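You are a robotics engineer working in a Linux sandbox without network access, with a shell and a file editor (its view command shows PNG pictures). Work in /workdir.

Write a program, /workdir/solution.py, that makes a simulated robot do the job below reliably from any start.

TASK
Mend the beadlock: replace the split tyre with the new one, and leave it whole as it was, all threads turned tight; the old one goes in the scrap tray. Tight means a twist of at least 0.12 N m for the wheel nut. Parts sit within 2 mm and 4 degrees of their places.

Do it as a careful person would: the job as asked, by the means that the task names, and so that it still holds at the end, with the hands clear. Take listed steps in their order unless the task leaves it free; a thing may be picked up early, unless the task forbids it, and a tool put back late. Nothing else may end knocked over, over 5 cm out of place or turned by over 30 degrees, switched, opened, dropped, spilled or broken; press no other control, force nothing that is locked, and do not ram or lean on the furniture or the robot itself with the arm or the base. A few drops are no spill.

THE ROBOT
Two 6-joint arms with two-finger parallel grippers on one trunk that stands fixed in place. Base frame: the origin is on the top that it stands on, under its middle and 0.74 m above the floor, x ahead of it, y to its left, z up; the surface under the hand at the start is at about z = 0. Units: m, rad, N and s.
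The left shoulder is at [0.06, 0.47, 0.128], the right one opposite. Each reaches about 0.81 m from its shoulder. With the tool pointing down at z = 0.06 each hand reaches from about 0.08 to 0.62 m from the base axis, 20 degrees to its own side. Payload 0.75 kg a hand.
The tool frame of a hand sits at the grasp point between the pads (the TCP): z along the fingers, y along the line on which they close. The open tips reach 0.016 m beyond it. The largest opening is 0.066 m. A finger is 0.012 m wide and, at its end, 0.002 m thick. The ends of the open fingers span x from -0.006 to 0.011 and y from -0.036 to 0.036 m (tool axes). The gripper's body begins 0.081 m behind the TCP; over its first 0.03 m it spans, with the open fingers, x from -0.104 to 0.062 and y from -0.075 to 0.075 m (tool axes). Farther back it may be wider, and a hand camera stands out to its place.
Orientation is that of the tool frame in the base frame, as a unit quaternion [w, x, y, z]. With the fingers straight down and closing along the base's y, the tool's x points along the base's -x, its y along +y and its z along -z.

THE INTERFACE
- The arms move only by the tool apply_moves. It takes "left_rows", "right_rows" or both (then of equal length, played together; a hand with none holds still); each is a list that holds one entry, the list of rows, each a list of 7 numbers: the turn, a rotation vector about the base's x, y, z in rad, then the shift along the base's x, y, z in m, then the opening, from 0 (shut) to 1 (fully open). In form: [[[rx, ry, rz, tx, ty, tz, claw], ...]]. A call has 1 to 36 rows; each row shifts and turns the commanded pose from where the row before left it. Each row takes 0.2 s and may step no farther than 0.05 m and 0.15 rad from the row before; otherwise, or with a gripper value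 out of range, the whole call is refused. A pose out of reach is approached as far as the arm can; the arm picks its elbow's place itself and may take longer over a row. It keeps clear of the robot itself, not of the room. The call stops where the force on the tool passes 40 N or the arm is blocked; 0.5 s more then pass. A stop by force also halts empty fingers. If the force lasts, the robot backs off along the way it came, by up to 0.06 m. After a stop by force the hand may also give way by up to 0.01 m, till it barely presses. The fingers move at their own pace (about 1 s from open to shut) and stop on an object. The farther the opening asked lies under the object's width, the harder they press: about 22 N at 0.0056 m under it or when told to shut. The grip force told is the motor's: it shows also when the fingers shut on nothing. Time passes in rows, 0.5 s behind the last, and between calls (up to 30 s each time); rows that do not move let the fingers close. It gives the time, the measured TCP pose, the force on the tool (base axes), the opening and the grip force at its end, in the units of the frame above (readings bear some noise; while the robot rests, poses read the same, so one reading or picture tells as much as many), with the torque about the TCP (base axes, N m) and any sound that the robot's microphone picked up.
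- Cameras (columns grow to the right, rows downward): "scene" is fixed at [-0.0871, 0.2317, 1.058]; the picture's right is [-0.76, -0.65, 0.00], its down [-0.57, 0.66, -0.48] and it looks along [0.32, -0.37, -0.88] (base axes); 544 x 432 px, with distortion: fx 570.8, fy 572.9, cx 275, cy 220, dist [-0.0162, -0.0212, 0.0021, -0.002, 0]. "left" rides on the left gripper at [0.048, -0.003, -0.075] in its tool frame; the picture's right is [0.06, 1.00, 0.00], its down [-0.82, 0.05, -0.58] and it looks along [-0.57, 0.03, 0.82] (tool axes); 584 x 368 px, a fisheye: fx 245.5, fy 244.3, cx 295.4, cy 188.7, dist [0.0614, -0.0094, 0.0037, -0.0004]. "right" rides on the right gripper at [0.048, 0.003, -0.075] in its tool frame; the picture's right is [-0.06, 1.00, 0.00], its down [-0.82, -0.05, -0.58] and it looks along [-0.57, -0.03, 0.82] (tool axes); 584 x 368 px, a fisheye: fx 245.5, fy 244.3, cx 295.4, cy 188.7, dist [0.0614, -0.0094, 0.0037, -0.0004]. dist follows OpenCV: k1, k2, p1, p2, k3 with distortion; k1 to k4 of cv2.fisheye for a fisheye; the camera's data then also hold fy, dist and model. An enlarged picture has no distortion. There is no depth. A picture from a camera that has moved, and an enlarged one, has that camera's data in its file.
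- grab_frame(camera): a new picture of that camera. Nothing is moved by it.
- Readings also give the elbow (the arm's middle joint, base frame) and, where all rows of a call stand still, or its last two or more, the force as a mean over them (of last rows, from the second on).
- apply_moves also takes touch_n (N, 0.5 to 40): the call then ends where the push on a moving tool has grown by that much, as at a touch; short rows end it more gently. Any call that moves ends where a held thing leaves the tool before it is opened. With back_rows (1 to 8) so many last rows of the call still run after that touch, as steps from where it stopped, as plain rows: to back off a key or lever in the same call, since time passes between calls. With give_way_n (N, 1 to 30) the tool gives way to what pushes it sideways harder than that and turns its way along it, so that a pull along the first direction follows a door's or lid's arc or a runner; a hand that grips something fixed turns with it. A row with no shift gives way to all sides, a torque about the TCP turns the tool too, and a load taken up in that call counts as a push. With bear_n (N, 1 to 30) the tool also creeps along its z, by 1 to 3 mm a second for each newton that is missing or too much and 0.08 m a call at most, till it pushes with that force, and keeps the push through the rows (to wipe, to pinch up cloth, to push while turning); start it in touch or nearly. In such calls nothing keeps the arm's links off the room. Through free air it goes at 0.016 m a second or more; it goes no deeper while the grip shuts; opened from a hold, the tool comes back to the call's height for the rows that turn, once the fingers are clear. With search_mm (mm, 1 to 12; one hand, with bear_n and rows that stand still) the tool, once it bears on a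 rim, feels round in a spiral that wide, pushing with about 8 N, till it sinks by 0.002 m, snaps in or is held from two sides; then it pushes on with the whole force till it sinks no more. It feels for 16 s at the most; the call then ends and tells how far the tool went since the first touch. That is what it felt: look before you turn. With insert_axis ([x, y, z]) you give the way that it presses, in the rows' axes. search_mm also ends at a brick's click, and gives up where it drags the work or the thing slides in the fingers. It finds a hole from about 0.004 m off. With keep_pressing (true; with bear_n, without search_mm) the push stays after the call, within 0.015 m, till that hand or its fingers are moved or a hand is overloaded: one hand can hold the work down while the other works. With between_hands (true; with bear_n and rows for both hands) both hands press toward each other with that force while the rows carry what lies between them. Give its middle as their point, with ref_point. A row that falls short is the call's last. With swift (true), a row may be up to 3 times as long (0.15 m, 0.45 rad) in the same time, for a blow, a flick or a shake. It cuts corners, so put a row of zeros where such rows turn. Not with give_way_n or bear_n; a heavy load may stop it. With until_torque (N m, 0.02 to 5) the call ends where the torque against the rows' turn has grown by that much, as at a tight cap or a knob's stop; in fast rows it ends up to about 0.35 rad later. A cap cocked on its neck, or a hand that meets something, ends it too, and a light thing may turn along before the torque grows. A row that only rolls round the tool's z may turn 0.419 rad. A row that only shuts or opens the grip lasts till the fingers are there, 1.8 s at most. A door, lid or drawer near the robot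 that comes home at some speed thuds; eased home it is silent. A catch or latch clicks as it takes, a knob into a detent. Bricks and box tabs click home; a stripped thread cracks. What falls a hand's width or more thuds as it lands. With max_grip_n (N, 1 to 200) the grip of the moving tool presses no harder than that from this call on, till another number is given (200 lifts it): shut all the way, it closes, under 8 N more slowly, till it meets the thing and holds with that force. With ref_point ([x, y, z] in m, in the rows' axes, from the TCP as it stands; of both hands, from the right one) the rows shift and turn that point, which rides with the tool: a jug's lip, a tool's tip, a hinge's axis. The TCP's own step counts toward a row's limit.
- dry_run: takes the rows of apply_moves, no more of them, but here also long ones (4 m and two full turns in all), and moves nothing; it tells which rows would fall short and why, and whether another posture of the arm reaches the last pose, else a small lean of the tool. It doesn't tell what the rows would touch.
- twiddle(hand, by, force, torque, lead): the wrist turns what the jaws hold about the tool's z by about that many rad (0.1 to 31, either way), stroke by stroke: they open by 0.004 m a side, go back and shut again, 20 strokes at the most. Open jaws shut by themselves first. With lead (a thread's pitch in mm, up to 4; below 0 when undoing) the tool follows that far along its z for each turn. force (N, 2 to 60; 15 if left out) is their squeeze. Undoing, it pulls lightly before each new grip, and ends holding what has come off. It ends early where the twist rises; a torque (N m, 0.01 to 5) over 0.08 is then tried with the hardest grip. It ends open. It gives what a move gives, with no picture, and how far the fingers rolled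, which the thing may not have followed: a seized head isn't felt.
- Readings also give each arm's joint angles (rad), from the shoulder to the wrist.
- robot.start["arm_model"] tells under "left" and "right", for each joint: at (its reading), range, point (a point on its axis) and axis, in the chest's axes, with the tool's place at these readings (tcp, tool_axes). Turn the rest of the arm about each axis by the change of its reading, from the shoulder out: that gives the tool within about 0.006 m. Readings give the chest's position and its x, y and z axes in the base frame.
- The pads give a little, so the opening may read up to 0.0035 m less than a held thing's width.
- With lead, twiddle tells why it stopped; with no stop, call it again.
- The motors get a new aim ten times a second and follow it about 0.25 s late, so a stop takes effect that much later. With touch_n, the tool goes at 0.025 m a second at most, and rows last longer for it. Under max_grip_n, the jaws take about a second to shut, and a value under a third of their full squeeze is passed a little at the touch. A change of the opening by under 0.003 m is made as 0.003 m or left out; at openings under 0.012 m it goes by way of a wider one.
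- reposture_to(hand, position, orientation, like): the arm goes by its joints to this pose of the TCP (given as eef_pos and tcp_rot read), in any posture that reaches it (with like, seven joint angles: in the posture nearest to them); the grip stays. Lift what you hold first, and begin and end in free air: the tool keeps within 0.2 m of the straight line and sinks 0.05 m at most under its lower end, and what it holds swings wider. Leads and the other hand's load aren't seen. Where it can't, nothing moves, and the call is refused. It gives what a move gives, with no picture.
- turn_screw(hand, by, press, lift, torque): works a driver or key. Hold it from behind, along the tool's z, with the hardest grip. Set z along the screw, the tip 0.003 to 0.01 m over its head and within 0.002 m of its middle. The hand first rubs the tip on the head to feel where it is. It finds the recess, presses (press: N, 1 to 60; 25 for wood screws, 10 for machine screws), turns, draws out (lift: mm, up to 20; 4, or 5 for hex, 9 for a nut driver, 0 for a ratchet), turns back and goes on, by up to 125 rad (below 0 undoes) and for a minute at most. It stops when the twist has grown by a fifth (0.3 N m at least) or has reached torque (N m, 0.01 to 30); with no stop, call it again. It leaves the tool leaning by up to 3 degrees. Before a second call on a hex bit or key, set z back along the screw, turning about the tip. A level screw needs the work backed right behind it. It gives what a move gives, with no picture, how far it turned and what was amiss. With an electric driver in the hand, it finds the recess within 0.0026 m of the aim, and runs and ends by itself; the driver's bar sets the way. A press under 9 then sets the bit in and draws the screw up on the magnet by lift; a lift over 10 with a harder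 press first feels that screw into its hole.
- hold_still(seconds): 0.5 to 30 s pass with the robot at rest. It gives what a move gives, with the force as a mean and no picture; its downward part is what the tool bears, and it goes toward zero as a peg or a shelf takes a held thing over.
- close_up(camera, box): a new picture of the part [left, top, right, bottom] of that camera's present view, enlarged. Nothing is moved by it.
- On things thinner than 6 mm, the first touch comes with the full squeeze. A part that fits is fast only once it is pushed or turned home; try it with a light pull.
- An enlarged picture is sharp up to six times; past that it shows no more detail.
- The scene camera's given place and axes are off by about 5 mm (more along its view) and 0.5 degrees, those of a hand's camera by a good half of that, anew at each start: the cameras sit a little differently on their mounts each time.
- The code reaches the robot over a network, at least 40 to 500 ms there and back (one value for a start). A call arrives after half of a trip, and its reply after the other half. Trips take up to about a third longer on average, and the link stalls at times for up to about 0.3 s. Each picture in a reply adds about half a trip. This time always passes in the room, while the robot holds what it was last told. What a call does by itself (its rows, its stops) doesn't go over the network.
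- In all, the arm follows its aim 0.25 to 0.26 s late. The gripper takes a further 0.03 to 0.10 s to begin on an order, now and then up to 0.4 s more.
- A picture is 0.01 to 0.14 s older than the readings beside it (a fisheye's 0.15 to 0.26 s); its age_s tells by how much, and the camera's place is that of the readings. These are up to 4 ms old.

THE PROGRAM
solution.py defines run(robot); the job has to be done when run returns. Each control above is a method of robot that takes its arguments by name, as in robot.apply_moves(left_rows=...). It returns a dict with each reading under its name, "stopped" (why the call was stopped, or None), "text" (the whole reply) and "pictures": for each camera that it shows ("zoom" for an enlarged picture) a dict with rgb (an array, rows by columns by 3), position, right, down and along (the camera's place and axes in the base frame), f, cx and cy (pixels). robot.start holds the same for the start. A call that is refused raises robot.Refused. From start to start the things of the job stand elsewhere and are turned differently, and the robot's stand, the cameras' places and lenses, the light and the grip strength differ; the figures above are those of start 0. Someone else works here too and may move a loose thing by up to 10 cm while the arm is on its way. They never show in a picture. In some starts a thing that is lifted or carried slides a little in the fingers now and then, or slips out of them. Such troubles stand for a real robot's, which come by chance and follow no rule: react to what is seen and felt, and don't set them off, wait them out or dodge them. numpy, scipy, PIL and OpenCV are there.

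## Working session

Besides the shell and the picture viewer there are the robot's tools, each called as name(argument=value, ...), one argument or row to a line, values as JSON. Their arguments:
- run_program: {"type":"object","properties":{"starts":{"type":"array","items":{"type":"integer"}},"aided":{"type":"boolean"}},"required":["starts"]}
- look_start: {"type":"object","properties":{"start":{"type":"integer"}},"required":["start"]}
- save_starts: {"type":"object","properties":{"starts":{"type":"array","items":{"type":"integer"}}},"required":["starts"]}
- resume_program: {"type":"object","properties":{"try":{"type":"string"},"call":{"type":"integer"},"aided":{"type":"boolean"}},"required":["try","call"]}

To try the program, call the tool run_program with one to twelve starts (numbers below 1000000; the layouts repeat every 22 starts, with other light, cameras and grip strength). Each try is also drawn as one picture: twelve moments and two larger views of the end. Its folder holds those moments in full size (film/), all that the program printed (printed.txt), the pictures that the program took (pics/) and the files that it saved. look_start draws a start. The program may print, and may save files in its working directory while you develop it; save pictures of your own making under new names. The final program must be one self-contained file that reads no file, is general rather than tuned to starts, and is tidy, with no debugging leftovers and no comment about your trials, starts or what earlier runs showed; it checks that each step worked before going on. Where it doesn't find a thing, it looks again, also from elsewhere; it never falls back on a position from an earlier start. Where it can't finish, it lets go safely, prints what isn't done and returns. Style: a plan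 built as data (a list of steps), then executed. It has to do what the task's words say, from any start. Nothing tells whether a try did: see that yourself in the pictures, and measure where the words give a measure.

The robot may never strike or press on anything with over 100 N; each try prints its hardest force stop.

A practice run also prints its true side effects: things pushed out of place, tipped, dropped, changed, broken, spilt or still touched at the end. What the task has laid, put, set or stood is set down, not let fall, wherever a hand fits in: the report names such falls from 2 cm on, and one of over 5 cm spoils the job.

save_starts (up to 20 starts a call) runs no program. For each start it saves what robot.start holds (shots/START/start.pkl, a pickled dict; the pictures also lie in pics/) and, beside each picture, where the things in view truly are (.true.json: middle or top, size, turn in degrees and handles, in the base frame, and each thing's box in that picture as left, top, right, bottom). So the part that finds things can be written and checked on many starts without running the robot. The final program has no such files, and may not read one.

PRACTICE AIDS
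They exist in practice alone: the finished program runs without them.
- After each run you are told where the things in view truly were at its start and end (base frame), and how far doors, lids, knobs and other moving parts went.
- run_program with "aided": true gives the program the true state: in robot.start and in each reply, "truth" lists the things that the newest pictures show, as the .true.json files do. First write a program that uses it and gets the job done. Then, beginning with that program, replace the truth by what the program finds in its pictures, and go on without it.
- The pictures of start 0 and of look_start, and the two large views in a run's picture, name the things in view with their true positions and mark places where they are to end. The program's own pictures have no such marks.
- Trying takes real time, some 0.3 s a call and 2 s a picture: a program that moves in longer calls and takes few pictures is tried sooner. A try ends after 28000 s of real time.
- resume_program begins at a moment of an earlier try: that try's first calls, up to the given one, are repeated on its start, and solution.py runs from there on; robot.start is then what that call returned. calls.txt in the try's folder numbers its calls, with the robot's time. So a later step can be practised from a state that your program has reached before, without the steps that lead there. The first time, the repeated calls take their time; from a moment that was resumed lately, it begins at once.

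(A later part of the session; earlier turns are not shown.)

```bash
cd /workdir; cat src/25_hand.py src/30_camera.py src/40_edges.py src/50_things.py
```

```text
# ---------------------------------------------------------------- the hand's shape

def half_spaces(rows):
    """Rows (a, b, c, d) that mean a x + b y + c z <= d, in mm, scaled to distances in m."""
    rows = np.array(rows, float)
    return rows / norm(rows[:, :3])[:, None] * (1, 1, 1, MM)


def box(low, high):
    return half_spaces(np.c_[np.r_[-np.eye(3), np.eye(3)], np.r_[np.negative(low), high]])


def finger(side, width, closing_to=None):
    """One finger as a wedge in the tool's frame, with the room that it sweeps as it closes."""
    inner, outer = np.array([width if closing_to is None else closing_to, width]) / 2 / MM
    return half_spaces([(0, -side, 0, -inner), (0, side, 0.49, outer + 10.4), (1, 0, 0.19, 11.7),
                        (-1, 0, 0.37, 6.9), (0, 0, 1, 16), (0, 0, -1, 81)])


BODY, CAMERA = box((-104, -75, -300), (64, 75, -81)), box((25, -25, -300), (72, 25, -63))
# The corners that come nearest to the table when the hand leans; those of body and camera with a margin.
HAND_CORNERS = MM * np.array([(x, side * y, z) for side in (1, -1)
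                              for x, y, z in ((-1.5, 35, 16), (9, 35, 16), (-110, 80, -75), (70, 80, -75), (78, 30, -57))])


def behind(planes, points, eye, margin):
    """Which points a convex body hides from the eye."""
    here = planes[:, 3] + margin - points @ planes[:, :3].T
    there = planes[:, 3] + margin - planes[:, :3] @ eye
    share = here / (here - there + 1e-12)
    enter = np.where(here < 0, np.where(there > 0, share, 2), 0).max(axis=1)
    leave = np.where((there < 0) & (here >= 0), share, 1).min(axis=1)
    return enter < leave


def clearance(tool, width, obstacles, closing_to=0.0):
    """How far the fingers and the gripper's body stay from a cloud of points."""
    points = apply(inverse(tool), obstacles)
    shapes = finger(1, width, closing_to), finger(-1, width, closing_to), BODY, CAMERA
    return min((points @ planes[:, :3].T - planes[:, 3]).max(axis=1).min(initial=1.0) for planes in shapes)


# ---------------------------------------------------------------- pictures

class Picture:
    """A picture of the hand camera: its lens, the camera's `pose`, and the hand that it was taken with."""

    def __init__(self, data):
        self.rgb = data["rgb"]
        self.focal = np.array([data["f"], data.get("fy", data["f"])])
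        self.centre = np.array([data["cx"], data["cy"]])
        self.fisheye = np.array(data["dist"], float) if data.get("model") == "fisheye" else None
        axes = np.array([data["right"], data["down"], data["along"]]).T
        self.pose = frame(data["position"], Rotation.from_matrix(axes).as_matrix())
        self.smooth = cv2.GaussianBlur(self.rgb.astype(np.float32), (0, 0), 0.8)
        self.cast = np.zeros(3)
        self.joints, self.tool, self.width = None, None, OPEN_WIDTH

    def project(self, points):
        """Pixels of world points; points that the lens can't see land far outside."""
        x, y, z = np.moveaxis(apply(inverse(self.pose), points), -1, 0)
        radius = np.hypot(x, y) + 1e-12
        angle = np.arctan2(radius, z)
        if self.fisheye is None:
            scale = 1 / np.maximum(z, 1e-6)
        else:
            scale = angle * np.polyval([*self.fisheye[::-1], 1], angle ** 2) / radius
        pixels = np.stack([x * scale, y * scale], -1) * self.focal + self.centre
        return np.where((angle < 1.05)[..., None], pixels, -9e3)

    def shows(self, pixels, margin=1):
        height, width = self.rgb.shape[:2]
        return ((pixels >= margin) & (pixels <= (width - 1 - margin, height - 1 - margin))).all(axis=-1)

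    def in_sight(self, points, bodies=(), margin=0.7 * MM):
        """Which points lie in the picture, hidden neither by a finger nor by one of the (thing, pose) bodies."""
        seen = self.shows(self.project(points), 4)
        for thing, pose in bodies:
            seen &= ~thing.hides(pose, points, self.pose[:3, 3], 2 * margin)
        if self.tool is not None:
            local, eye = (apply(inverse(self.tool), p) for p in (points, self.pose[:3, 3]))
            for side in (1, -1):
                seen &= ~behind(finger(side, self.width), local, eye, margin)
        return seen

    def sample(self, pixels):
        """Colours at a grid (rows by columns by 2) of pixels."""
        return cv2.remap(self.smooth, pixels.astype(np.float32), None, cv2.INTER_LINEAR,
                         borderMode=cv2.BORDER_REPLICATE)

    def tones(self, colours):
        """Redness, blueness and lightness, on log scales on which the wooden top is zero."""
        red, green, blue = np.moveaxis(np.log(colours + 4.0), -1, 0)
        tones = np.stack([red - green, blue - green, np.log(colours.mean(axis=-1) + 4.0)], -1)
        return np.moveaxis(tones - self.cast, -1, 0)


MATERIALS = {
    "blue": lambda r, b, l: ramp(b - r, 0.7, 0.95) * ramp(-r, 0.25, 0.4),
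    "wood": lambda r, b, l: ramp(abs(b - r), 0.34, 0.2) * ramp(abs(r), 0.25, 0.15) * ramp(l, -1.2, -0.9),
    "red": lambda r, b, l: ramp(r, 0.2, 0.38) * ramp(b, -0.3, -0.12),
    "orange": lambda r, b, l: ramp(r, 0.15, 0.3) * ramp(b, -0.15, -0.4),
    "yellow": lambda r, b, l: ramp(b, -0.15, -0.35) * ramp(r, 0.2, 0.1),
    "white": lambda r, b, l: ramp(b - r, 0.2, 0.3) * ramp(b - r, 0.85, 0.7) * ramp(l, -0.5, -0.1),
    "grey": lambda r, b, l: ramp(b - r, 0.12, 0.24) * ramp(b - r, 0.85, 0.7) * ramp(l, -1.2, -0.9),
    "black": lambda r, b, l: ramp(l, -0.45, -0.75) * ramp(abs(b - r - 0.4), 0.55, 0.4),
    "any": lambda r, b, l: np.ones_like(r),
}


def likeness(materials, tones):
    """How much the tones look like one of the materials, or with '-' in front like none of them."""
    value = np.max([MATERIALS[name](*tones) for name in materials.lstrip("-").split()], axis=0)
    return 1 - value if materials.startswith("-") else value


# ---------------------------------------------------------------- fitting shapes to edges

class Edges:
    """Points on edges of a body, with their outward directions and the materials on both sides."""

    def __init__(self, points, outward, inside, outside=None, weight=1.0, along=None):
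        self.points, self.outward = np.broadcast_arrays(np.array(points, float), outward)
        self.along = np.cross(UP, self.outward) if along is None else np.broadcast_to(along, self.points.shape)
        self.inside, self.outside, self.weight = inside, outside or "-" + inside, weight


def around(count):
    angles = (np.arange(count) + 0.5) * 2 * np.pi / count
    return np.stack([np.cos(angles), np.sin(angles), np.zeros(count)], axis=1)


def outline(eye, corners, spokes, sense=1):
    """Of a profile's (radius, height) corners, the one that the eye sees farthest out (or in) along each spoke."""
    radius, height = np.array(corners, float).T * MM
    slope = (radius[None] - (spokes @ eye)[:, None]) / np.maximum(eye[2] - height, 1e-3)[None]
    best = (sense * slope).argmax(axis=1)
    return spokes * radius[best, None] + UP * height[best, None]


def rim(eye, corners, inside, outside=None, weight=1.0, sense=1, centre=(0, 0, 0)):
    """The outline of a turned shape or, with sense -1, of a bore."""
    spokes = around(int(14 + 2.4 * corners[0][0]))
    return Edges(outline(eye - centre, corners, spokes, sense) + centre, spokes * sense, inside, outside, weight)


def border(eye, halves, heights, inside, outside):
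    """The four sides of a box's outline, without its rounded corners."""
    sides = []
    for axis in (0, 1):
        line = np.outer(np.arange(8 - halves[1 - axis], halves[1 - axis] - 7, 3.0), np.eye(3)[1 - axis]) * MM
        for outward in (np.eye(3)[axis], -np.eye(3)[axis]):
            corner = outline(eye, [(halves[axis] + grow, z) for grow, z in heights], outward[None])
            sides.append(Edges(line + corner, outward, inside, outside))
    return sides


def find_edges(picture, edges, keep, pose, reach):
    """Search across the kept edge points, `reach` pixels either way: the points matched, their pixels and normals."""
    points = apply(pose, edges.points[keep])
    pixels = picture.project(points)
    along, outward = (picture.project(points + 1e-4 * way[keep] @ pose[:3, :3].T) - pixels
                      for way in (edges.along, edges.outward))
    normals = along[:, ::-1] * (1, -1) / (norm(along)[:, None] + 1e-12)
    normals *= np.sign((outward * normals).sum(axis=1))[:, None]

    gap = 3
    steps = np.arange(-reach - gap, reach + gap + 1.0)
    grid = pixels[:, None] + steps[None, :, None] * normals[:, None]
    colours = picture.sample(grid)
    tones, valid = picture.tones(colours), picture.shows(grid)
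    inner, outer = slice(0, -2 * gap), slice(2 * gap, None)
    sides = (likeness(edges.inside, tones) * valid)[:, inner] * (likeness(edges.outside, tones) * valid)[:, outer]
    change = colours[:, outer] - colours[:, inner]
    slope = ((colours[:, gap + 1:1 - gap] - colours[:, gap - 1:-1 - gap]) * change).sum(axis=-1) / (norm(change) + 1e-6)
    peak = np.zeros_like(slope, bool)
    peak[:, 1:-1] = (slope[:, 1:-1] >= slope[:, :-2]) & (slope[:, 1:-1] > slope[:, 2:])
    quality = sides * peak * ramp(slope, 3, 12)
    best = (quality * slope.clip(0) ** 0.5 * np.exp(-0.7 * (steps[gap:-gap] / reach) ** 2)).argmax(axis=1)
    rows = np.flatnonzero(quality[np.arange(len(best)), best] > 0.3)
    best = best[rows]
    before, top, after = (slope[rows, best + k] for k in (-1, 0, 1))
    place = steps[best + gap] + 0.5 * (before - after) / (before - 2 * top + after - 1e-9)
    return edges.points[keep][rows], pixels[rows] + place[:, None] * normals[rows], normals[rows]


class Fit:
    """A fitted pose, how many edge points agree with it, and their share of those in sight."""

    def __init__(self, pose, count=0, share=0.0):
        self.pose, self.count, self.share = pose, count, share

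    def __bool__(self):
        return self.count >= 20 and self.share >= 0.45


def fit_shape(picture, thing, guess, doubt, reach, bodies=(), start=None):
    """Fit a thing's pose to its edges, searching `reach` metres round them at first.

    `doubt` is the guess's spread in shift (mm) and turn (degrees), in the guess's own axes.
    """
    pose = guess if start is None else start
    axes = np.kron(np.eye(2), guess[:3, :3])
    prior = axes @ np.diag(1 / (np.array(doubt) * np.repeat([MM, DEG], 3)) ** 2) @ axes.T
    widest = max(6.0, reach * picture.focal[0] / norm(pose[:3, 3] - picture.pose[:3, 3]))
    for span in np.geomspace(widest, 3, int(np.log(widest / 3) / 0.45) + 2).round().astype(int):
        eye, found, looked = apply(inverse(pose), picture.pose[:3, 3]), [], 0
        for edges in thing.edges(eye):
            points = apply(pose, edges.points)
            keep = picture.in_sight(points, bodies) & ~thing.hides(pose, points, picture.pose[:3, 3], -0.5 * MM)
            if keep.any() and (edges.weight == 1 or span < 12):
                matches = find_edges(picture, edges, keep, pose, span)
                found.append((*matches, np.full(len(matches[0]), edges.weight)))
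                looked += keep.sum() * edges.weight
        if sum(len(group[0]) for group in found) < 10:
            return Fit(pose)
        points, pixels, normals, weights = map(np.concatenate, zip(*found))

        def misses(at):
            return ((picture.project(apply(at, points)) - pixels) * normals).sum(axis=1)

        for width in np.geomspace(span, max(0.8, span / 8), 5):
            miss = misses(pose)
            slopes = np.stack([misses(moved(pose, step)) - miss for step in np.eye(6) * 1e-5], axis=1) / 1e-5
            weighted = slopes.T * weights / (1 + (miss / width) ** 2) ** 2 / max(1.0, 0.3 * span) ** 2
            pose = moved(pose, -np.linalg.solve(weighted @ slopes + prior, weighted @ miss + prior @ offset(guess, pose)))
    agree = np.abs(misses(pose)) < 1.5
    return Fit(pose, int(agree.sum()), float(weights[agree].sum() / looked))


# ---------------------------------------------------------------- the things (sizes in mm)

class Thing:
    """A thing's bulk as tubes (inner and outer radius, foot, top), and its look from above."""

    def __init__(self, name, tubes, colour=None, size=None, level=None):
        self.name, self.tubes, self.colour = name, np.array(tubes, float).reshape(-1, 4) * MM, colour
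        self.radius, self.height = self.tubes[:, [1, 3]].max(axis=0, initial=0)
        self.size = np.array(size) * MM if size else np.full(2, 2 * self.radius)
        self.level = level * MM if level else self.height / 2

    def hides(self, pose, points, eye, margin):
        """Which points the thing hides from the eye."""
        points, eye = apply(inverse(pose), points), apply(inverse(pose), eye)
        ray = eye - points
        rise = np.where(np.abs(ray[:, 2]) > 1e-9, ray[:, 2], 1e-9)
        nearest = -(points[:, :2] * ray[:, :2]).sum(axis=1) / ((ray[:, :2] ** 2).sum(axis=1) + 1e-12)
        covered = np.zeros(len(points), bool)
        for inner, outer, foot, top in self.tubes:
            ends = np.clip((np.array([[foot + 0.3 * MM], [top - 0.3 * MM]]) - points[:, 2]) / rise, 0, 1)
            enter, leave = ends.min(axis=0), ends.max(axis=0)
            radii = [norm(points[:, :2] + ray[:, :2] * t[:, None]) for t in (enter, leave, nearest.clip(enter, leave))]
            covered |= (leave > enter) & (radii[2] < outer + margin) & (np.maximum(*radii[:2]) > inner - margin)
        return covered

    def cloud(self):
        """Points on the thing's outside."""
        return np.concatenate([around(24) * outer + UP * z for _, outer, foot, top in self.tubes
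                               for z in np.linspace(foot, top, int((top - foot) / 0.012) + 2)])


class Part(Thing):
    """A part of the wheel.

    On the stand its foot lies at `seat`; it starts onto the drum or stud at `entry`, if lined up
    within `play`. The fingers take it with their tips `tips` over its foot and with its axis `inset`
    toward the camera, where the pads are; they then read `width`. Its `waist` is where it is widest.
    """

    def __init__(self, name, tubes, colour, rims, seat, entry, play, tips, inset, width):
        super().__init__(name, tubes, colour)
        self.rims, self.reversible = rims, len(tubes) == 1
        self.level = self.tubes[self.tubes[:, 1].argmax(), 2:].mean()
        self.waist = frame(UP * self.level)
        self.seat, self.entry, self.play = np.array([seat, entry, play]) * MM
        self.tips, self.inset, self.width = np.array([tips, inset, width]) * MM
        self.opening = opening_for(self.width)

    def edges(self, eye):
        return [rim(eye, *spec) for spec in self.rims]

    def lowest(self, waist):
        return apply(waist, self.cloud() - UP * self.level)[:, 2].min()

    def off_upright(self, pose):
        return lean(pose) if self.reversible else tilt(pose)

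    def grasping(self, spot, yaw):
        """The hand's pose for taking the part that stands on the spot."""
        return hand_down(spot + TIPS + UP * self.tips, yaw) @ frame((-self.inset, 0, 0))


NUT = Part("wheel nut", [(4.3, 9, 0, 4), (4.3, 14, 4, 14.5)], "red",
           [([(14.05, 4), (14.05, 14.1)], "red"), ([(4.36, 14.5)], "red", "any", 0.5, -1)],
           seat=87, entry=98.7, play=0.7, tips=2, inset=1, width=26.7)
FACE = Part("wheel face", [(18.6, 24.4, 0, 4), (4.5, 10, 0, 14)], "white",
            [([(24.3, 0), (24.45, 4)], "white"), ([(9.95, 14)], "white grey", "any", 0.3),
             ([(4.45, 14)], "white grey", "any", 0.3, -1)],
            seat=73, entry=98.7, play=0.7, tips=6, inset=3, width=18.6)
RING = Part("bead ring", [(21.9, 26, 0.7, 8)], "orange",
            [([(26.05, 0.7), (26.05, 7.3)], "orange"), ([(21.85, 1.2), (21.85, 6.8)], "orange", None, 1, -1)],
            seat=65, entry=70.5, play=0.8, tips=1.8, inset=3.5, width=50.5)
NEW_TYRE = Part("new tyre", [(22.3, 28.5, 0, 26)], "black yellow",
                [([(24.8, 26)], "yellow"), ([(23.55, 26)], "yellow", None, 1, -1)],
                seat=39, entry=70.5, play=0.8, tips=12, inset=2.5, width=56.1)
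OLD_TYRE = Part("split tyre", [(22.3, 28.3, 0, 26)], "grey",
                [([(28.3, 2.2), (28.3, 23.8)], "grey", "-grey"), ([(22.3, 25.2)], "grey", "any", 0.5, -1)],
                seat=39, entry=70.5, play=0.8, tips=12, inset=2.5, width=56.1)


class Stand(Thing):
    """The tyre stand, known by its blue plate; `whole` adds the edges of the wheel as it is found."""

    def __init__(self, whole=False):
        wheel = [(0, 28.3, 41, 63), (0, 26, 65, 73), (0, 24.4, 73, 77), (0, 14, 91, 101.5)]
        super().__init__("tyre stand", [(0, 12, 8, 36), (0, 25, 36, 39), (0, 21, 39, 70.5), (0, 4, 70.5, 98.7)]
                         + wheel * whole, "blue", (76, 110), 4)
        self.whole = whole

    def edges(self, eye):
        groups = border(eye, (37.9, 55), [(0, 0), (0, 7.3)], "blue", "wood")
        groups += [rim(eye, [(3.9, 8)], "-blue", "blue", 0.4, centre=np.array([x, y, 0]) * MM)
                   for x in (-28.25, 28.25) for y in (-45.35, 45.35)]
        if self.whole:
            groups += [rim(eye, [(r, z + part.seat / MM) for r, z in part.rims[0][0]], part.colour)
                       for part in (RING, FACE, NUT)]
        return groups

    def cloud(self):
        corners = [(x, y, 0.008) for x in (-0.038, 0, 0.038) for y in np.linspace(-0.055, 0.055, 7)]
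        return np.r_[super().cloud(), corners]


class Tray(Thing):
    FLOOR = 4 * MM
    HULL = half_spaces([(1, 0, -0.107, 46.9), (-1, 0, -0.107, 46.9), (0, 1, -0.107, 56.9), (0, -1, -0.107, 56.9),
                        (0, 0, 1, 29), (0, 0, -1, 1)])

    def __init__(self):
        super().__init__("scrap tray", [], "red", (100, 120), 18)
        self.radius, self.height = 78 * MM, 30 * MM

    def edges(self, eye):
        return border(eye, (50, 60), [(-3, 1), (0, 29)], "red", "wood")

    def hides(self, pose, points, eye, margin):
        return behind(self.HULL, apply(inverse(pose), points), apply(inverse(pose), eye), margin)

    def cloud(self):
        along = np.linspace(-1, 1, 13)
        return np.array([(*(self.size / 2 * p), self.height) for t in along for s in (-1, 1) for p in ((t, s), (s, t))])


class Fingers(Thing):
    """The outline of the open fingers' ends, in the tool's frame."""
    LINES = [((8.96, 3.25, 14.55), (13.34, 15.03, -9.45), (1, 0, 0)),
             ((7.5, -0.1, 16), (0, -0.1, 16), (0, -1, 0)),
             ((-1.42, 0.08, 14.55), (-10.34, 2.62, -9.45), (-1, 0, 0))]

    def __init__(self, width):
        super().__init__("fingers", [])
        self.width = width

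    def edges(self, eye):
        lines = [np.array(line) * MM * (1, side, 1) + np.outer((1, 1, 0), (0, side * self.width / 2, 0))
                 for line in self.LINES for side in (1, -1)]
        return [Edges(np.linspace(start, end, 16), outward / MM, "black", along=(end - start) / norm(end - start))
                for start, end, outward in lines]


STAND, WHOLE_WHEEL, TRAY = Stand(), Stand(whole=True), Tray()
POST = Thing("post", [(0, 58, 0, 20), (0, 45, 20, 400)])
ARM_FOOT = Thing("arm's foot", [(0, 100, 0, 30), (0, 62, 30, 190)])
LOOKALIKES = {NUT: [TRAY], FACE: [STAND, OLD_TYRE], RING: [], NEW_TYRE: [OLD_TYRE], OLD_TYRE: [STAND, FACE]}


def spoke_angle(picture, pose, bodies):
    """Which way the face's six spokes point, to a sixth of a turn."""
    ways = around(180)
    points = apply(pose, ways * 16.5 * MM + UP * 4 * MM)
    seen = picture.in_sight(points, bodies) & ~FACE.hides(pose, points, picture.pose[:3, 3], 0)
    red, blue, light = picture.tones(picture.sample(picture.project(points[seen])[None])[0])
    whiteness = light + np.minimum(blue - red, 0.5)
    wave = np.exp(6j * (np.arctan2(ways[seen, 1], ways[seen, 0]) + turn_of(pose)))
    return np.angle((whiteness - whiteness.mean()) @ wave) / 6
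```

```bash
cd /workdir; cat src/55_table.py src/58_fallen.py src/60_eye.py
```

```text
# ---------------------------------------------------------------- the table

class Table:
    """A map of the top, made of wide pictures laid flat on it: where it is bare, and what stands round it."""
    CELL = 2 * MM
    CELLS = np.stack(np.meshgrid(np.arange(-0.02, 0.54, CELL), np.arange(-0.74, 0.14, CELL), 0.0), axis=-1)[:, :, 0]
    LEAFLET_HEIGHT, LEAFLET_SLOPE = 0.265, 0.366

    def __init__(self):
        self.bare = np.zeros(self.CELLS.shape[:2], bool)
        self.leaflet_foot, self.leaflet_known = np.full(len(self.CELLS), np.inf), False
        self.wall = NEAREST_WALL

    @classmethod
    def cell_at(cls, spot):
        index = np.round((spot - cls.CELLS[0, 0])[..., 1::-1] / cls.CELL).clip(0, np.subtract(cls.CELLS.shape[:2], 1))
        return tuple(np.moveaxis(index.astype(int), -1, 0))

    def in_front(self, spots):
        """Which spots lie on this side of the leaflet and the wall."""
        foot = minimum_filter1d(self.leaflet_foot, 15)[self.cell_at(spots)[0]]
        return (spots[..., 0] < foot - 2 * MM) & (spots[..., 1] > self.wall + 2 * MM)

    def flatten(self, picture, level, bodies):
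        """The tones of the cells at that height, and which of them are in sight."""
        cells = self.CELLS + UP * level
        seen = picture.in_sight(cells.reshape(-1, 3), bodies, 2 * MM).reshape(cells.shape[:2])
        return picture.tones(picture.sample(picture.project(cells))), seen

    @staticmethod
    def patches(mask, operation, size):
        mask = cv2.morphologyEx(mask.astype(np.uint8), operation, np.ones((size, size), np.uint8))
        return cv2.findContours(mask, cv2.RETR_EXTERNAL, cv2.CHAIN_APPROX_SIMPLE)[0]

    def update(self, picture, bodies):
        tones, seen = self.flatten(picture, 0, bodies)
        wood = cv2.medianBlur((likeness("wood", tones) > 0.5).astype(np.uint8), 3)
        self.bare = np.where(seen, wood > 0, self.bare)
        self.wall = self.CELLS[self.bare.sum(axis=1) > 25, 0, 1].min(initial=self.wall)
        if not self.leaflet_known:
            self.trace_leaflet(tones, seen & (self.CELLS[..., 1] > self.wall + 10 * MM))

    def trace_leaflet(self, tones, seen):
        paper = np.zeros(seen.shape, np.uint8)
        for patch in self.patches((likeness("white", tones) > 0.5) & seen, cv2.MORPH_OPEN, 3):
            if max(cv2.minAreaRect(patch)[1]) * self.CELL > 0.13:
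                cv2.fillConvexPoly(paper, cv2.convexHull(patch), 1)
        self.leaflet_foot = np.minimum(self.leaflet_foot, np.where(paper, self.CELLS[..., 0], np.inf).min(axis=1))

    def surround(self):
        """Points on the leaflet's slanting face and on the wall."""
        rows, heights = np.flatnonzero(np.isfinite(self.leaflet_foot))[::4], np.linspace(0, self.LEAFLET_HEIGHT, 23)
        leaflet = [(self.leaflet_foot[row] + self.LEAFLET_SLOPE * z, self.CELLS[row, 0, 1], z) for row in rows for z in heights]
        return np.array(leaflet + [(x, self.wall, z) for x in self.CELLS[0, ::12, 0] for z in heights[::2]])

    def candidates(self, picture, thing, bodies=(), leeway=0.5):
        """The patches of the thing's colour and size in front of the leaflet, as (doubt, pose), the likeliest first."""
        tones, seen = self.flatten(picture, thing.level, bodies)
        seen &= self.in_front(self.CELLS)
        found = []
        for patch in self.patches((likeness(thing.colour, tones) > 0.5) & seen, cv2.MORPH_CLOSE, 3):
            middle, sides, angle = cv2.minAreaRect(patch)
            misfit = norm(np.log((np.sort(sides) + 1) * self.CELL / thing.size))
            turn = wrap(angle * DEG + (sides[0] > sides[1]) * np.pi / 2, np.pi)
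            spot = self.CELLS[0, 0] + np.r_[middle, 0] * self.CELL
            if misfit < leeway:
                found.append((misfit + norm(spot[:2] - picture.pose[:2, 3]), frame(spot, (0, 0, turn))))
        return sorted(found, key=itemgetter(0))

    def room(self):
        """For each cell, how far the top is known to be bare all round it."""
        return cv2.distanceTransform(np.pad(self.bare, 1).astype(np.uint8), cv2.DIST_L2, 5)[1:-1, 1:-1] * self.CELL


# ---------------------------------------------------------------- a part that lies anyhow

class NutBore(Thing):
    def edges(self, eye):
        return [rim(eye, [(4.36, 14.5)], "red", "any", sense=-1)]


def upside_down(picture, part, pose):
    """Upside down, the nut's bore ends above its broad part, and the face's rim is off the table."""
    if part is NUT:
        doubt = 0.1, 0.1, 3, 0.1, 0.1, 0.1
        bore = fit_shape(picture, NutBore("nut's bore", []), shifted(pose, UP * 2 * MM), doubt, 1.5 * MM)
        return bore.share > 0.7 and bore.pose[2, 3] > pose[2, 3] + 1.2 * MM
    return part is FACE and pose[2, 3] > 6 * MM


class Silhouette:
    """How much a picture shows of a part's colour, along those rays about a spot that tell of the part."""

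    def __init__(self, picture, part, spot, span, bodies, table):
        self.eye = picture.pose[:3, 3]
        sight = unit(spot - self.eye)
        sideways = unit(np.cross(picture.pose[:3, 1], sight))
        screen = spot + np.mgrid[-1:1:56j, -1:1:56j].reshape(2, -1).T @ [sideways, np.cross(sight, sideways)] * span
        rays = screen - self.eye
        ground = self.eye - rays * self.eye[2] / np.minimum(rays[:, 2:], -1e-6)
        colour = likeness(part.colour, picture.tones(picture.sample(picture.project(screen)[None])[0]))
        lookalikes = [(thing, pose) for thing, pose in bodies if thing in LOOKALIKES[part]]
        telling = np.where(colour > 0.3, picture.in_sight(ground, lookalikes, MM) & table.in_front(ground),
                           picture.in_sight(screen, bodies))
        self.points, self.colour = (screen + 0.6 * rays)[telling], colour[telling]


def meeting_point(silhouettes, near):
    """The point nearest to the lines of sight through the silhouettes' middles."""
    normal, total = 0.01 * np.eye(3), 0.01 * near
    for silhouette in silhouettes:
        if silhouette.colour.sum() > 15:
            sight = unit(silhouette.colour @ (silhouette.points - silhouette.eye))
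            across = np.eye(3) - np.outer(sight, sight)
            normal, total = normal + across, total + across @ silhouette.eye
    return np.linalg.solve(normal, total)


def overlap(part, silhouettes, waist):
    """Common area over joint area of the silhouettes and the part, given the pose of its waist."""
    pose, common, joint = waist @ inverse(part.waist), 0.0, 1.0
    for silhouette in silhouettes:
        covered = part.hides(pose, silhouette.points, silhouette.eye, 0)
        common += silhouette.colour[covered].sum()
        joint += covered.sum() + silhouette.colour[~covered].sum()
    return common / joint


def climb(score, seeds, shift, turn):
    """Improve poses by ever smaller random steps; the best as (score, pose)."""
    random = np.random.default_rng(0)
    ranked = [(score(seed), seed) for seed in seeds]
    for scale in np.geomspace(1, 0.1, 6):
        for index, best in enumerate(ranked):
            for step in random.normal(size=(int(16 / scale ** 0.6), 6)) * np.repeat([shift, turn], 3) * scale:
                pose = moved(best[1], step * (random.random(6) < 0.6))
                best = max(best, (score(pose), pose), key=itemgetter(0))
            ranked[index] = best
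        ranked = sorted(ranked, key=itemgetter(0), reverse=True)[:len(ranked) // 2 + 1]
    return ranked[0]


def any_way_up(spot):
    """Poses on a spot whose axes spread all round."""
    tilts = [(0, 0, 0), (np.pi, 0, 0), *around(6) * 0.8, *around(10) * np.pi / 2, *around(6) * (np.pi - 0.8)]
    return [frame(spot, turn) for turn in tilts]


# ---------------------------------------------------------------- the hand camera

class Eye:
    """The right hand's camera. It calibrates its mount and the arm's joints on the tyre stand."""

    def __init__(self, robot, arm):
        self.robot, self.arm = robot, arm
        self.wide = Picture(robot.start["pictures"]["right"])
        self.mount = self.told_mount = inverse(arm.pose) @ self.wide.pose
        self.zero, self.cast = np.zeros(6), np.zeros(3)
        self.sightings, self.fingertips = [], []

    def adopt(self, data):
        arm, picture = self.arm, Picture(data)
        arm.zero = self.zero
        arm.q = picture.joints = arm.chain.solve(picture.pose @ inverse(self.told_mount), arm.q)
        picture.tool, picture.width = arm.pose, arm.width
        picture.pose, picture.cast = arm.pose @ self.mount, self.cast
        return picture

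    def frame(self):
        return self.adopt(self.robot.grab_frame(camera="right")["pictures"]["right"])

    def zoom(self, points, margin=8):
        """An enlarged picture that holds these world points."""
        self.wide.pose = self.arm.pose @ self.mount
        size = np.array(self.wide.rgb.shape[1::-1])
        pixels = np.clip(self.wide.project(points), 0, size)
        low, high = pixels.min(axis=0), pixels.max(axis=0)
        half = np.clip((high - low).max() / 2 + margin, 45, 140)
        middle = np.clip((low + high) / 2, half, size - half)
        box = [int(v) for v in np.r_[middle - half, middle + half]]
        return self.adopt(self.robot.close_up(camera="right", box=box)["pictures"]["zoom"])

    def learn_wood(self):
        """Take the commonest colour under the camera as the wooden top's."""
        picture = self.frame()
        cells = Table.CELLS[::3, ::3]
        tones = picture.tones(picture.sample(picture.project(cells)))
        near = picture.in_sight(cells.reshape(-1, 3)).reshape(cells.shape[:2]) & (norm(cells - picture.tool[:3, 3]) < 0.37)
        self.cast = self.cast + np.median(tones[:, near], axis=1)

    def sight_fingers(self):
        """Note where the camera sees the middle between the open fingertips."""
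        tool, fingers = self.arm.pose, Fingers(self.arm.width)
        picture = self.zoom(apply(tool, np.concatenate([edges.points for edges in fingers.edges(None)])), 15)
        picture.tool = None
        fit = fit_shape(picture, fingers, tool, (3, 3, 3, 0.3, 0.3, 0.3), 8 * MM)
        if fit.share > 0.7:
            self.fingertips.append(apply(inverse(picture.pose) @ fit.pose, TIPS))

    def sight_stand(self, picture, seen):
        """Add a sighting of the stand and refit joints and mount; returns the stand's pose."""
        self.sightings.append((picture.joints, inverse(picture.pose) @ seen))
        spread = np.r_[np.array([1.2, 1, 1, 3, 3, 4]) * DEG, [2.5 * MM] * 3, [0.25 * DEG] * 3, 1, 1, 1]
        hub = frame((0, 0, 70 * MM))

        def unpack(x):
            return x[:6], self.told_mount @ frame(x[6:9], x[9:12]), frame((x[12], x[13], 0), (0, 0, x[14]))

        def misses(x):
            zero, mount, stand = unpack(x)
            errors = [offset(stand @ hub, self.arm.chain.pose(q + zero) @ mount @ relative @ hub)
                      for q, relative in self.sightings]
            tips = [(apply(mount, point) - TIPS) / (0.4 * MM) for point in self.fingertips]
            return np.r_[np.ravel(errors / np.repeat([0.7 * MM, 0.12 * DEG], 3)), np.ravel(tips), x / spread]

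        start = np.r_[self.zero, np.zeros(6), seen[:2, 3], turn_of(seen)]
        self.zero, self.mount, stand = unpack(least_squares(misses, start, x_scale=np.minimum(spread, 0.02)).x)
        self.arm.zero = self.zero
        return stand

    def take_fix(self, picture, stand, bodies):
        """Correct the hand's pose, till the next picture, by where this one shows the stand's plate."""
        fit = fit_shape(picture, STAND, stand, (1, 1, 1, 0.08, 0.08, 0.3), 4 * MM, bodies)
        if fit:
            picture.tool = stand @ inverse(fit.pose) @ picture.tool
            picture.pose = picture.tool @ self.mount
            self.arm.zero = self.arm.chain.solve(picture.tool, self.arm.q + self.zero) - self.arm.q
```

```bash
cd /workdir; sed -n 1,300p src/70_job.py
```

```text
# ---------------------------------------------------------------- the job

HOVER, TRAVEL, OVER_LEAFLET, VANTAGE = 0.075, 0.145, 0.21, 0.30
VANTAGE_POINTS = [(0.14, -0.2, 0), (0.22, -0.05, 0), (0.28, -0.28, 0), (0.32, -0.38, 2.9),
                  (0.28, -0.15, 2.9), (0.28, -0.1, -1.4), (0.33, -0.42, -0.7)]
CALIBRATION_VIEWS = [((0, 0, 0.2), 0), ((0, 0, 0.16), -1.4), ((-0.05, 0.06, 0.16), 0), ((-0.05, -0.06, 0.16), 0),
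                     ((0, 0, 0.16), 1.4), ((0, 0, 0.15), 3.0), ((0, 0, 0.14), 0)]
WORK_RADIUS = 0.33  # what lies farther from the stand belongs to other jobs
PRESS = 2.5 * MM
PITCHES = np.arange(-45, 46, 5) * DEG
PITCH, WRIST_END = 1.25 * MM, 2.6
TIGHT, WANTED_TWIST = 0.12, 0.18
FACE_DRAG = 3.5 * DEG  # the nut takes the face round this far as it tightens

# How far a thing may be from where it is expected: mm along and degrees about x, y and z; and mm to search.
LYING = (6, 6, 3, 1, 1, 5), 12 * MM
IN_HAND = (3, 1, 3, 1, 4, 1), 7 * MM
UPRIGHT = (1.5, 1.5, 4, 0.5, 0.5, 1), 6 * MM


class Setback(Exception):
    """A step has gone wrong in a way that another go may mend."""


def require(condition, trouble):
    if not condition:
        raise Setback(trouble)


class Job:
    """The steps of the work, and what is known of the things: their `places`, and the `held` part's `grasp`."""

    def __init__(self, robot):
        self.arm = Arm(robot)
        self.eye = Eye(robot, self.arm)
        self.table = Table()
        self.shoulder = self.arm.chain.points[0] * (1, 1, 0)
        self.places = {POST: frame(), ARM_FOOT: frame(self.shoulder)}
        self.picture = self.held = self.grasp = None
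        self.spokes_found = self.spokes_held = None

    # ------------------------------------------------------------ where things are

    def pose_of(self, thing):
        return self.arm.pose @ self.grasp if thing is self.held else self.places[thing]

    def spot_of(self, thing):
        return self.pose_of(thing)[:3, 3]

    def on_axis(self, height):
        return self.spot_of(STAND) + UP * height

    def off_axis(self, spot):
        return norm((spot - self.spot_of(STAND))[:2])

    def mounted(self, thing):
        return self.off_axis(self.spot_of(thing)) < 3 * MM

    def seated(self, part):
        return norm(self.spot_of(part) - self.on_axis(part.seat)) < 2.2 * MM and lean(self.pose_of(part)) < 3 * DEG

    def bodies(self, besides=None):
        """The things that may hide another, with their poses. The tray hides only what has its colour."""
        left_out = besides, POST, ARM_FOOT, None if besides is NUT else TRAY
        return [(thing, self.pose_of(thing)) for thing in self.places if thing not in left_out]

    # ------------------------------------------------------------ moving

    def go(self, *targets, **options):
        stopped = self.arm.move(*targets, **options)
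        require(not stopped, stopped)

    def rise(self, height, speed=0.06):
        here = self.arm.pose
        if here[2, 3] < height - 2 * MM:
            self.go(shifted(here, UP * (height - here[2, 3])), speed=speed)

    def route(self, target):
        """The poses on the way: up, across and down, over the stand and clear of the leaflet."""
        here = self.arm.pose
        step = offset(here, target)
        if norm(step[:2]) < 8 * MM and norm(step[3:]) < 0.2:
            return [target]
        level, surround = max(TRAVEL, here[2, 3], target[2, 3]), self.table.surround()
        across = [moved(shifted(here, UP * (level - here[2, 3])), step * share * (1, 1, 0, 1, 1, 1))
                  for share in np.linspace(0, 1, 7)]
        if min(clearance(pose, OPEN_WIDTH, surround) for pose in across) < 10 * MM:
            level = max(level, OVER_LEAFLET)
        return [shifted(pose, UP * (level - pose[2, 3])) for pose in (here, target)] + [target]

    def travel(self, target):
        self.go(*self.route(target))

    def can_travel(self, target):
        return self.arm.reaches(*self.route(target))

    def bearing(self, spot):
        """The arm's direction to a spot; the last joint then stands at this less the hand's yaw."""
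        return np.arctan2(*(spot - self.shoulder)[1::-1])

    def obstacles(self, part):
        """Points on all that the hand has to keep off while it handles the part."""
        clouds = [apply(pose, thing.cloud()) for thing, pose in self.places.items() if thing is not part]
        return np.concatenate(clouds + [self.table.surround()])

    def heading(self, spot, part):
        """The yaw, nearest to straight ahead, at which the hand has room to take the part there; and that room."""
        cloud = self.obstacles(part)
        cloud = cloud[norm(cloud[:, :2] - spot[:2]) > 32 * MM]
        yaws = [yaw for yaw in np.arange(-11, 13) * 15 * DEG if abs(wrap(self.bearing(spot) - yaw)) < 2.8]
        rooms = [clearance(part.grasping(spot, yaw), part.opening, cloud) for yaw in yaws]
        return max(zip(yaws, rooms), key=lambda entry: min(entry[1], 14 * MM) - 2 * MM * abs(entry[0]))

    def best_hand_pose(self, part, width, options):
        """Of (cost, hand pose) options for holding the part at that width, the best that there is reach and room for."""
        cloud, ranked = self.obstacles(part), []
        for cost, pose in options:
            for lift in (0, 2.5 * MM, 5 * MM):
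                tool = shifted(pose, UP * lift)
                if apply(tool, HAND_CORNERS)[:, 2].min() > MM:
                    room = clearance(tool, opening_for(width), cloud, width)
                    if room > MM:
                        ranked.append((cost + 30 * lift + 40 * max(10 * MM - room, 0), tool))
        for _, tool in sorted(ranked, key=itemgetter(0)):
            if self.can_travel(tool):
                return tool
        raise Setback(f"the hand has no room at the {part.name}")

    def hover_level(self, spot):
        return TRAVEL if self.off_axis(spot) < 75 * MM else HOVER

    def bringing(self, spot, yaw):
        """The hand's pose that stands the held part on the spot."""
        tool = frame(spot, (0, 0, yaw)) @ inverse(self.grasp)
        if lean(tool) < 2 * DEG:
            tool = hand_down((0, 0, 0), yaw)
        return shifted(tool, spot - apply(tool, self.grasp[:3, 3]))

    # ------------------------------------------------------------ looking

    def see(self, thing, doubt, reach):
        """Fit a thing about its known pose in an enlarged picture; keeps the pose if it fits, and tells so."""
        over_stand = self.off_axis(self.spot_of(thing)) < 30 * MM
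        shown = [thing, STAND] if over_stand else [thing]
        self.picture = self.eye.zoom(np.concatenate([apply(self.pose_of(t), t.cloud()) for t in shown]), 8 + 1500 * reach)
        if over_stand:
            self.eye.take_fix(self.picture, self.places[STAND], self.bodies(STAND))
        fit = fit_shape(self.picture, thing, self.pose_of(thing), doubt, reach, self.bodies(thing))
        if fit:
            self.places[thing] = fit.pose
            if thing is self.held:
                self.grasp = inverse(self.arm.pose) @ fit.pose
        return bool(fit)

    def map_table(self):
        """A wide picture, put into the table's map; and the bodies that hide the table in it."""
        picture = self.eye.frame()
        bodies = [(WHOLE_WHEEL if thing is STAND else thing, pose) for thing, pose in self.bodies()
                  if thing in (STAND, self.held)]
        self.table.update(picture, bodies)
        self.arm.wall = self.table.wall
        return picture, bodies

    def search(self, thing, near=None):
        """Go from one vantage point to the next, and yield every likely pose of the thing; then the less likely."""
        points, doubtful = VANTAGE_POINTS, []
        if near is not None:
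            points = sorted(points, key=lambda point: norm(near[:2, 3] - point[:2]) + abs(point[2]))
        for x, y, yaw in points:
            self.travel(hand_down((x, y, VANTAGE), yaw))
            picture, bodies = self.map_table()
            bodies += self.bodies(thing)
            if isinstance(thing, Part):
                doubtful += self.table.candidates(picture, thing, bodies, leeway=1.9)
            yield from (pose for _, pose in self.table.candidates(picture, thing, bodies))
        if isinstance(thing, Part):
            yield from (pose for _, pose in sorted(doubtful, key=itemgetter(0)))
            yield frame(self.on_axis(thing.seat))

    def hover_over(self, thing, guess):
        """Measure the thing from above; the hand's yaw if it stands there upright with room for the hand, else None."""
        spot = guess[:3, 3]
        yaw, room = self.heading(spot, self.held or thing)
        hover = hand_down((*spot[:2], TRAVEL if thing is TRAY else self.hover_level(spot)), yaw)
        if thing is TRAY or (room > 2 * MM and self.can_travel(hover)):
            self.places[thing] = frame(spot, (0, 0, turn_of(guess)))
            if not self.held:
                self.arm.grip(thing.opening)
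            self.travel(hover)
            if self.see(thing, *(UPRIGHT if self.mounted(thing) else LYING)):
                if self.mounted(thing) or not upside_down(self.picture, thing, self.places[thing]):
                    return yaw
        self.places.pop(thing, None)
        return None

    def locate(self, thing):
        """Find the thing, at its last place or wherever it has got to, and stand it up if it has fallen over.

        Ends over it, and returns the hand's yaw.
        """
        last, tried = self.places.get(thing), []
        for guess in chain([] if last is None else [last], self.search(thing, last)):
            if self.off_axis(guess[:3, 3]) > WORK_RADIUS or any(norm(guess[:3, 3] - spot) < 15 * MM for spot in tried):
                continue
            tried.append(guess[:3, 3])
            for _ in range(10):
                yaw = self.hover_over(thing, guess)
                if yaw is not None:
                    return yaw
                seen = None if thing is TRAY else self.study(thing, guess[:3, 3] + UP * thing.level)
                if seen is None:
                    break
                foot = apply(seen, UP * thing.level) - UP * thing.level
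                threaded = thing is NUT and self.off_axis(foot) < 3 * MM
                guess = frame(foot) if threaded or norm(foot - guess[:3, 3]) > 6 * MM else self.stand_up(thing, seen)
        raise Setback(f"the {thing.name} isn't to be seen")

    def look_round(self, spot):
        """Enlarged pictures of what lies about a spot, from every side that has room for the hand."""
        pictures, cloud = [], self.obstacles(None)
        self.rise(TRAVEL)
        self.arm.grip(OPEN_WIDTH)
        for wrist in np.linspace(-2.6, 2.6, 6):
            for level in (TRAVEL, OVER_LEAFLET):
                pose = hand_down((*spot[:2], level), self.bearing(spot) - wrist) @ frame((0.5 * (level - spot[2]), 0, 0))
                if clearance(pose, OPEN_WIDTH, cloud) > 15 * MM and self.can_travel(pose):
                    self.travel(pose)
                    pictures.append(self.eye.zoom(spot + around(8) * 60 * MM))
                    break
        return pictures

    def silhouettes(self, part, spot, pictures, span=None):
        return [Silhouette(picture, part, spot, span or 1.5 * part.radius, self.bodies(part), self.table)
                for picture in pictures]

    def study(self, part, spot):
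        """The pose of the part if it lies, any way up, about that spot; else None."""
        pictures = self.look_round(spot)
        for span in (60 * MM, 40 * MM, None):
            spot = meeting_point(self.silhouettes(part, spot, pictures, span), spot)
        score = partial(overlap, part, self.silhouettes(part, spot, pictures))
        share, waist = climb(score, any_way_up(spot), 4 * MM, 0.3)
        if share < 0.5:
            return None
        either_way = [waist @ frame(turn=(turn, 0, 0)) for turn in (0, np.pi)]
        return max(either_way, key=lambda way: score(way) - 20 * min(abs(part.lowest(way)), 5 * MM)) @ inverse(part.waist)

    def check_hold(self):
        """See how the held part lies in the fingers."""
        require(self.arm.width > self.held.width - 5 * MM, f"the {self.held.name} has slipped out")
        require(self.see(self.held, *IN_HAND), f"the {self.held.name} isn't in the fingers as it was taken")

    # ------------------------------------------------------------ handling

    def shut_on(self, part, width):
        require(abs(self.arm.grip(0) - width) < 2.5 * MM, f"the fingers missed the {part.name}")

    def take_up(self, part, pose=None):
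        """Count the part between the shut fingers as held, upright unless its pose is given, and lift it."""
        tool, spot = self.arm.pose, (self.places[part] if pose is None else pose)[:3, 3]
        self.places[part] = frame(spot, (0, 0, yaw_of(tool))) if pose is None else pose
        self.held, self.grasp = part, inverse(tool) @ self.places[part]
        self.grasp[1, 3] = 0
        self.rise(self.hover_level(spot), speed=0.04)

    def stand_up(self, part, pose):
        """Take a fallen part across its waist or hub, and put it down more upright; returns where."""
        waist, options = pose @ part.waist, []
        by_hub = part is FACE and tilt(pose) < 40 * DEG
        level, width = (part.height, part.width) if by_hub else (part.level, 2 * part.radius - MM)
        for yaw, pitch in product(np.arange(24) * 15 * DEG, np.arange(-180, 180, 5) * DEG):
            tool = pose @ hand_down(UP * level, yaw, pitch) @ frame(-PADS)
            if tilt(tool) > np.pi - PITCHES[-1]:
                left = max(part.off_upright(frame(turn=(0, pitch, 0))) - 40 * DEG, 0)
                view = np.arccos(-(tool @ self.eye.mount)[2, 2])
                options.append((left + 0.2 * lean(tool) + 0.2 * view + abs(tool[2, 1]), tool))
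        grasp = inverse(self.best_hand_pose(part, width, options)) @ waist
        self.arm.grip(opening_for(width))
        self.travel(shifted(waist @ inverse(grasp), UP * (part.radius + 15 * MM)))
        for height in (part.radius + 15 * MM, 12 * MM, 0, 0):
            target = shifted(waist @ inverse(grasp), UP * height)
            self.go(target, speed=0.04)
            self.arm.settle(target, MM, 3)
            picture = self.eye.zoom(waist[:3, 3] + around(8) * 1.5 * part.radius)
            score = partial(overlap, part, self.silhouettes(part, waist[:3, 3], [picture]))
            share, waist = climb(lambda at: score(at) - 15 * norm(offset(waist, at)[:3]), [waist], 3 * MM, 0)
            require(share > 0.35, f"the {part.name} isn't between the fingers")
        self.shut_on(part, width)
        self.take_up(part, waist @ inverse(part.waist))
        self.put_away()
        return self.places[part]

    def gripping(self, part, yaw):
        """The hand's pose for taking the part."""
        return part.grasping(self.on_axis(part.seat) if self.seated(part) else self.spot_of(part), yaw)

    def grasp_upright(self, part, yaw):
        """Come down round the part that stands under the hand, and shut the fingers on it."""
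```

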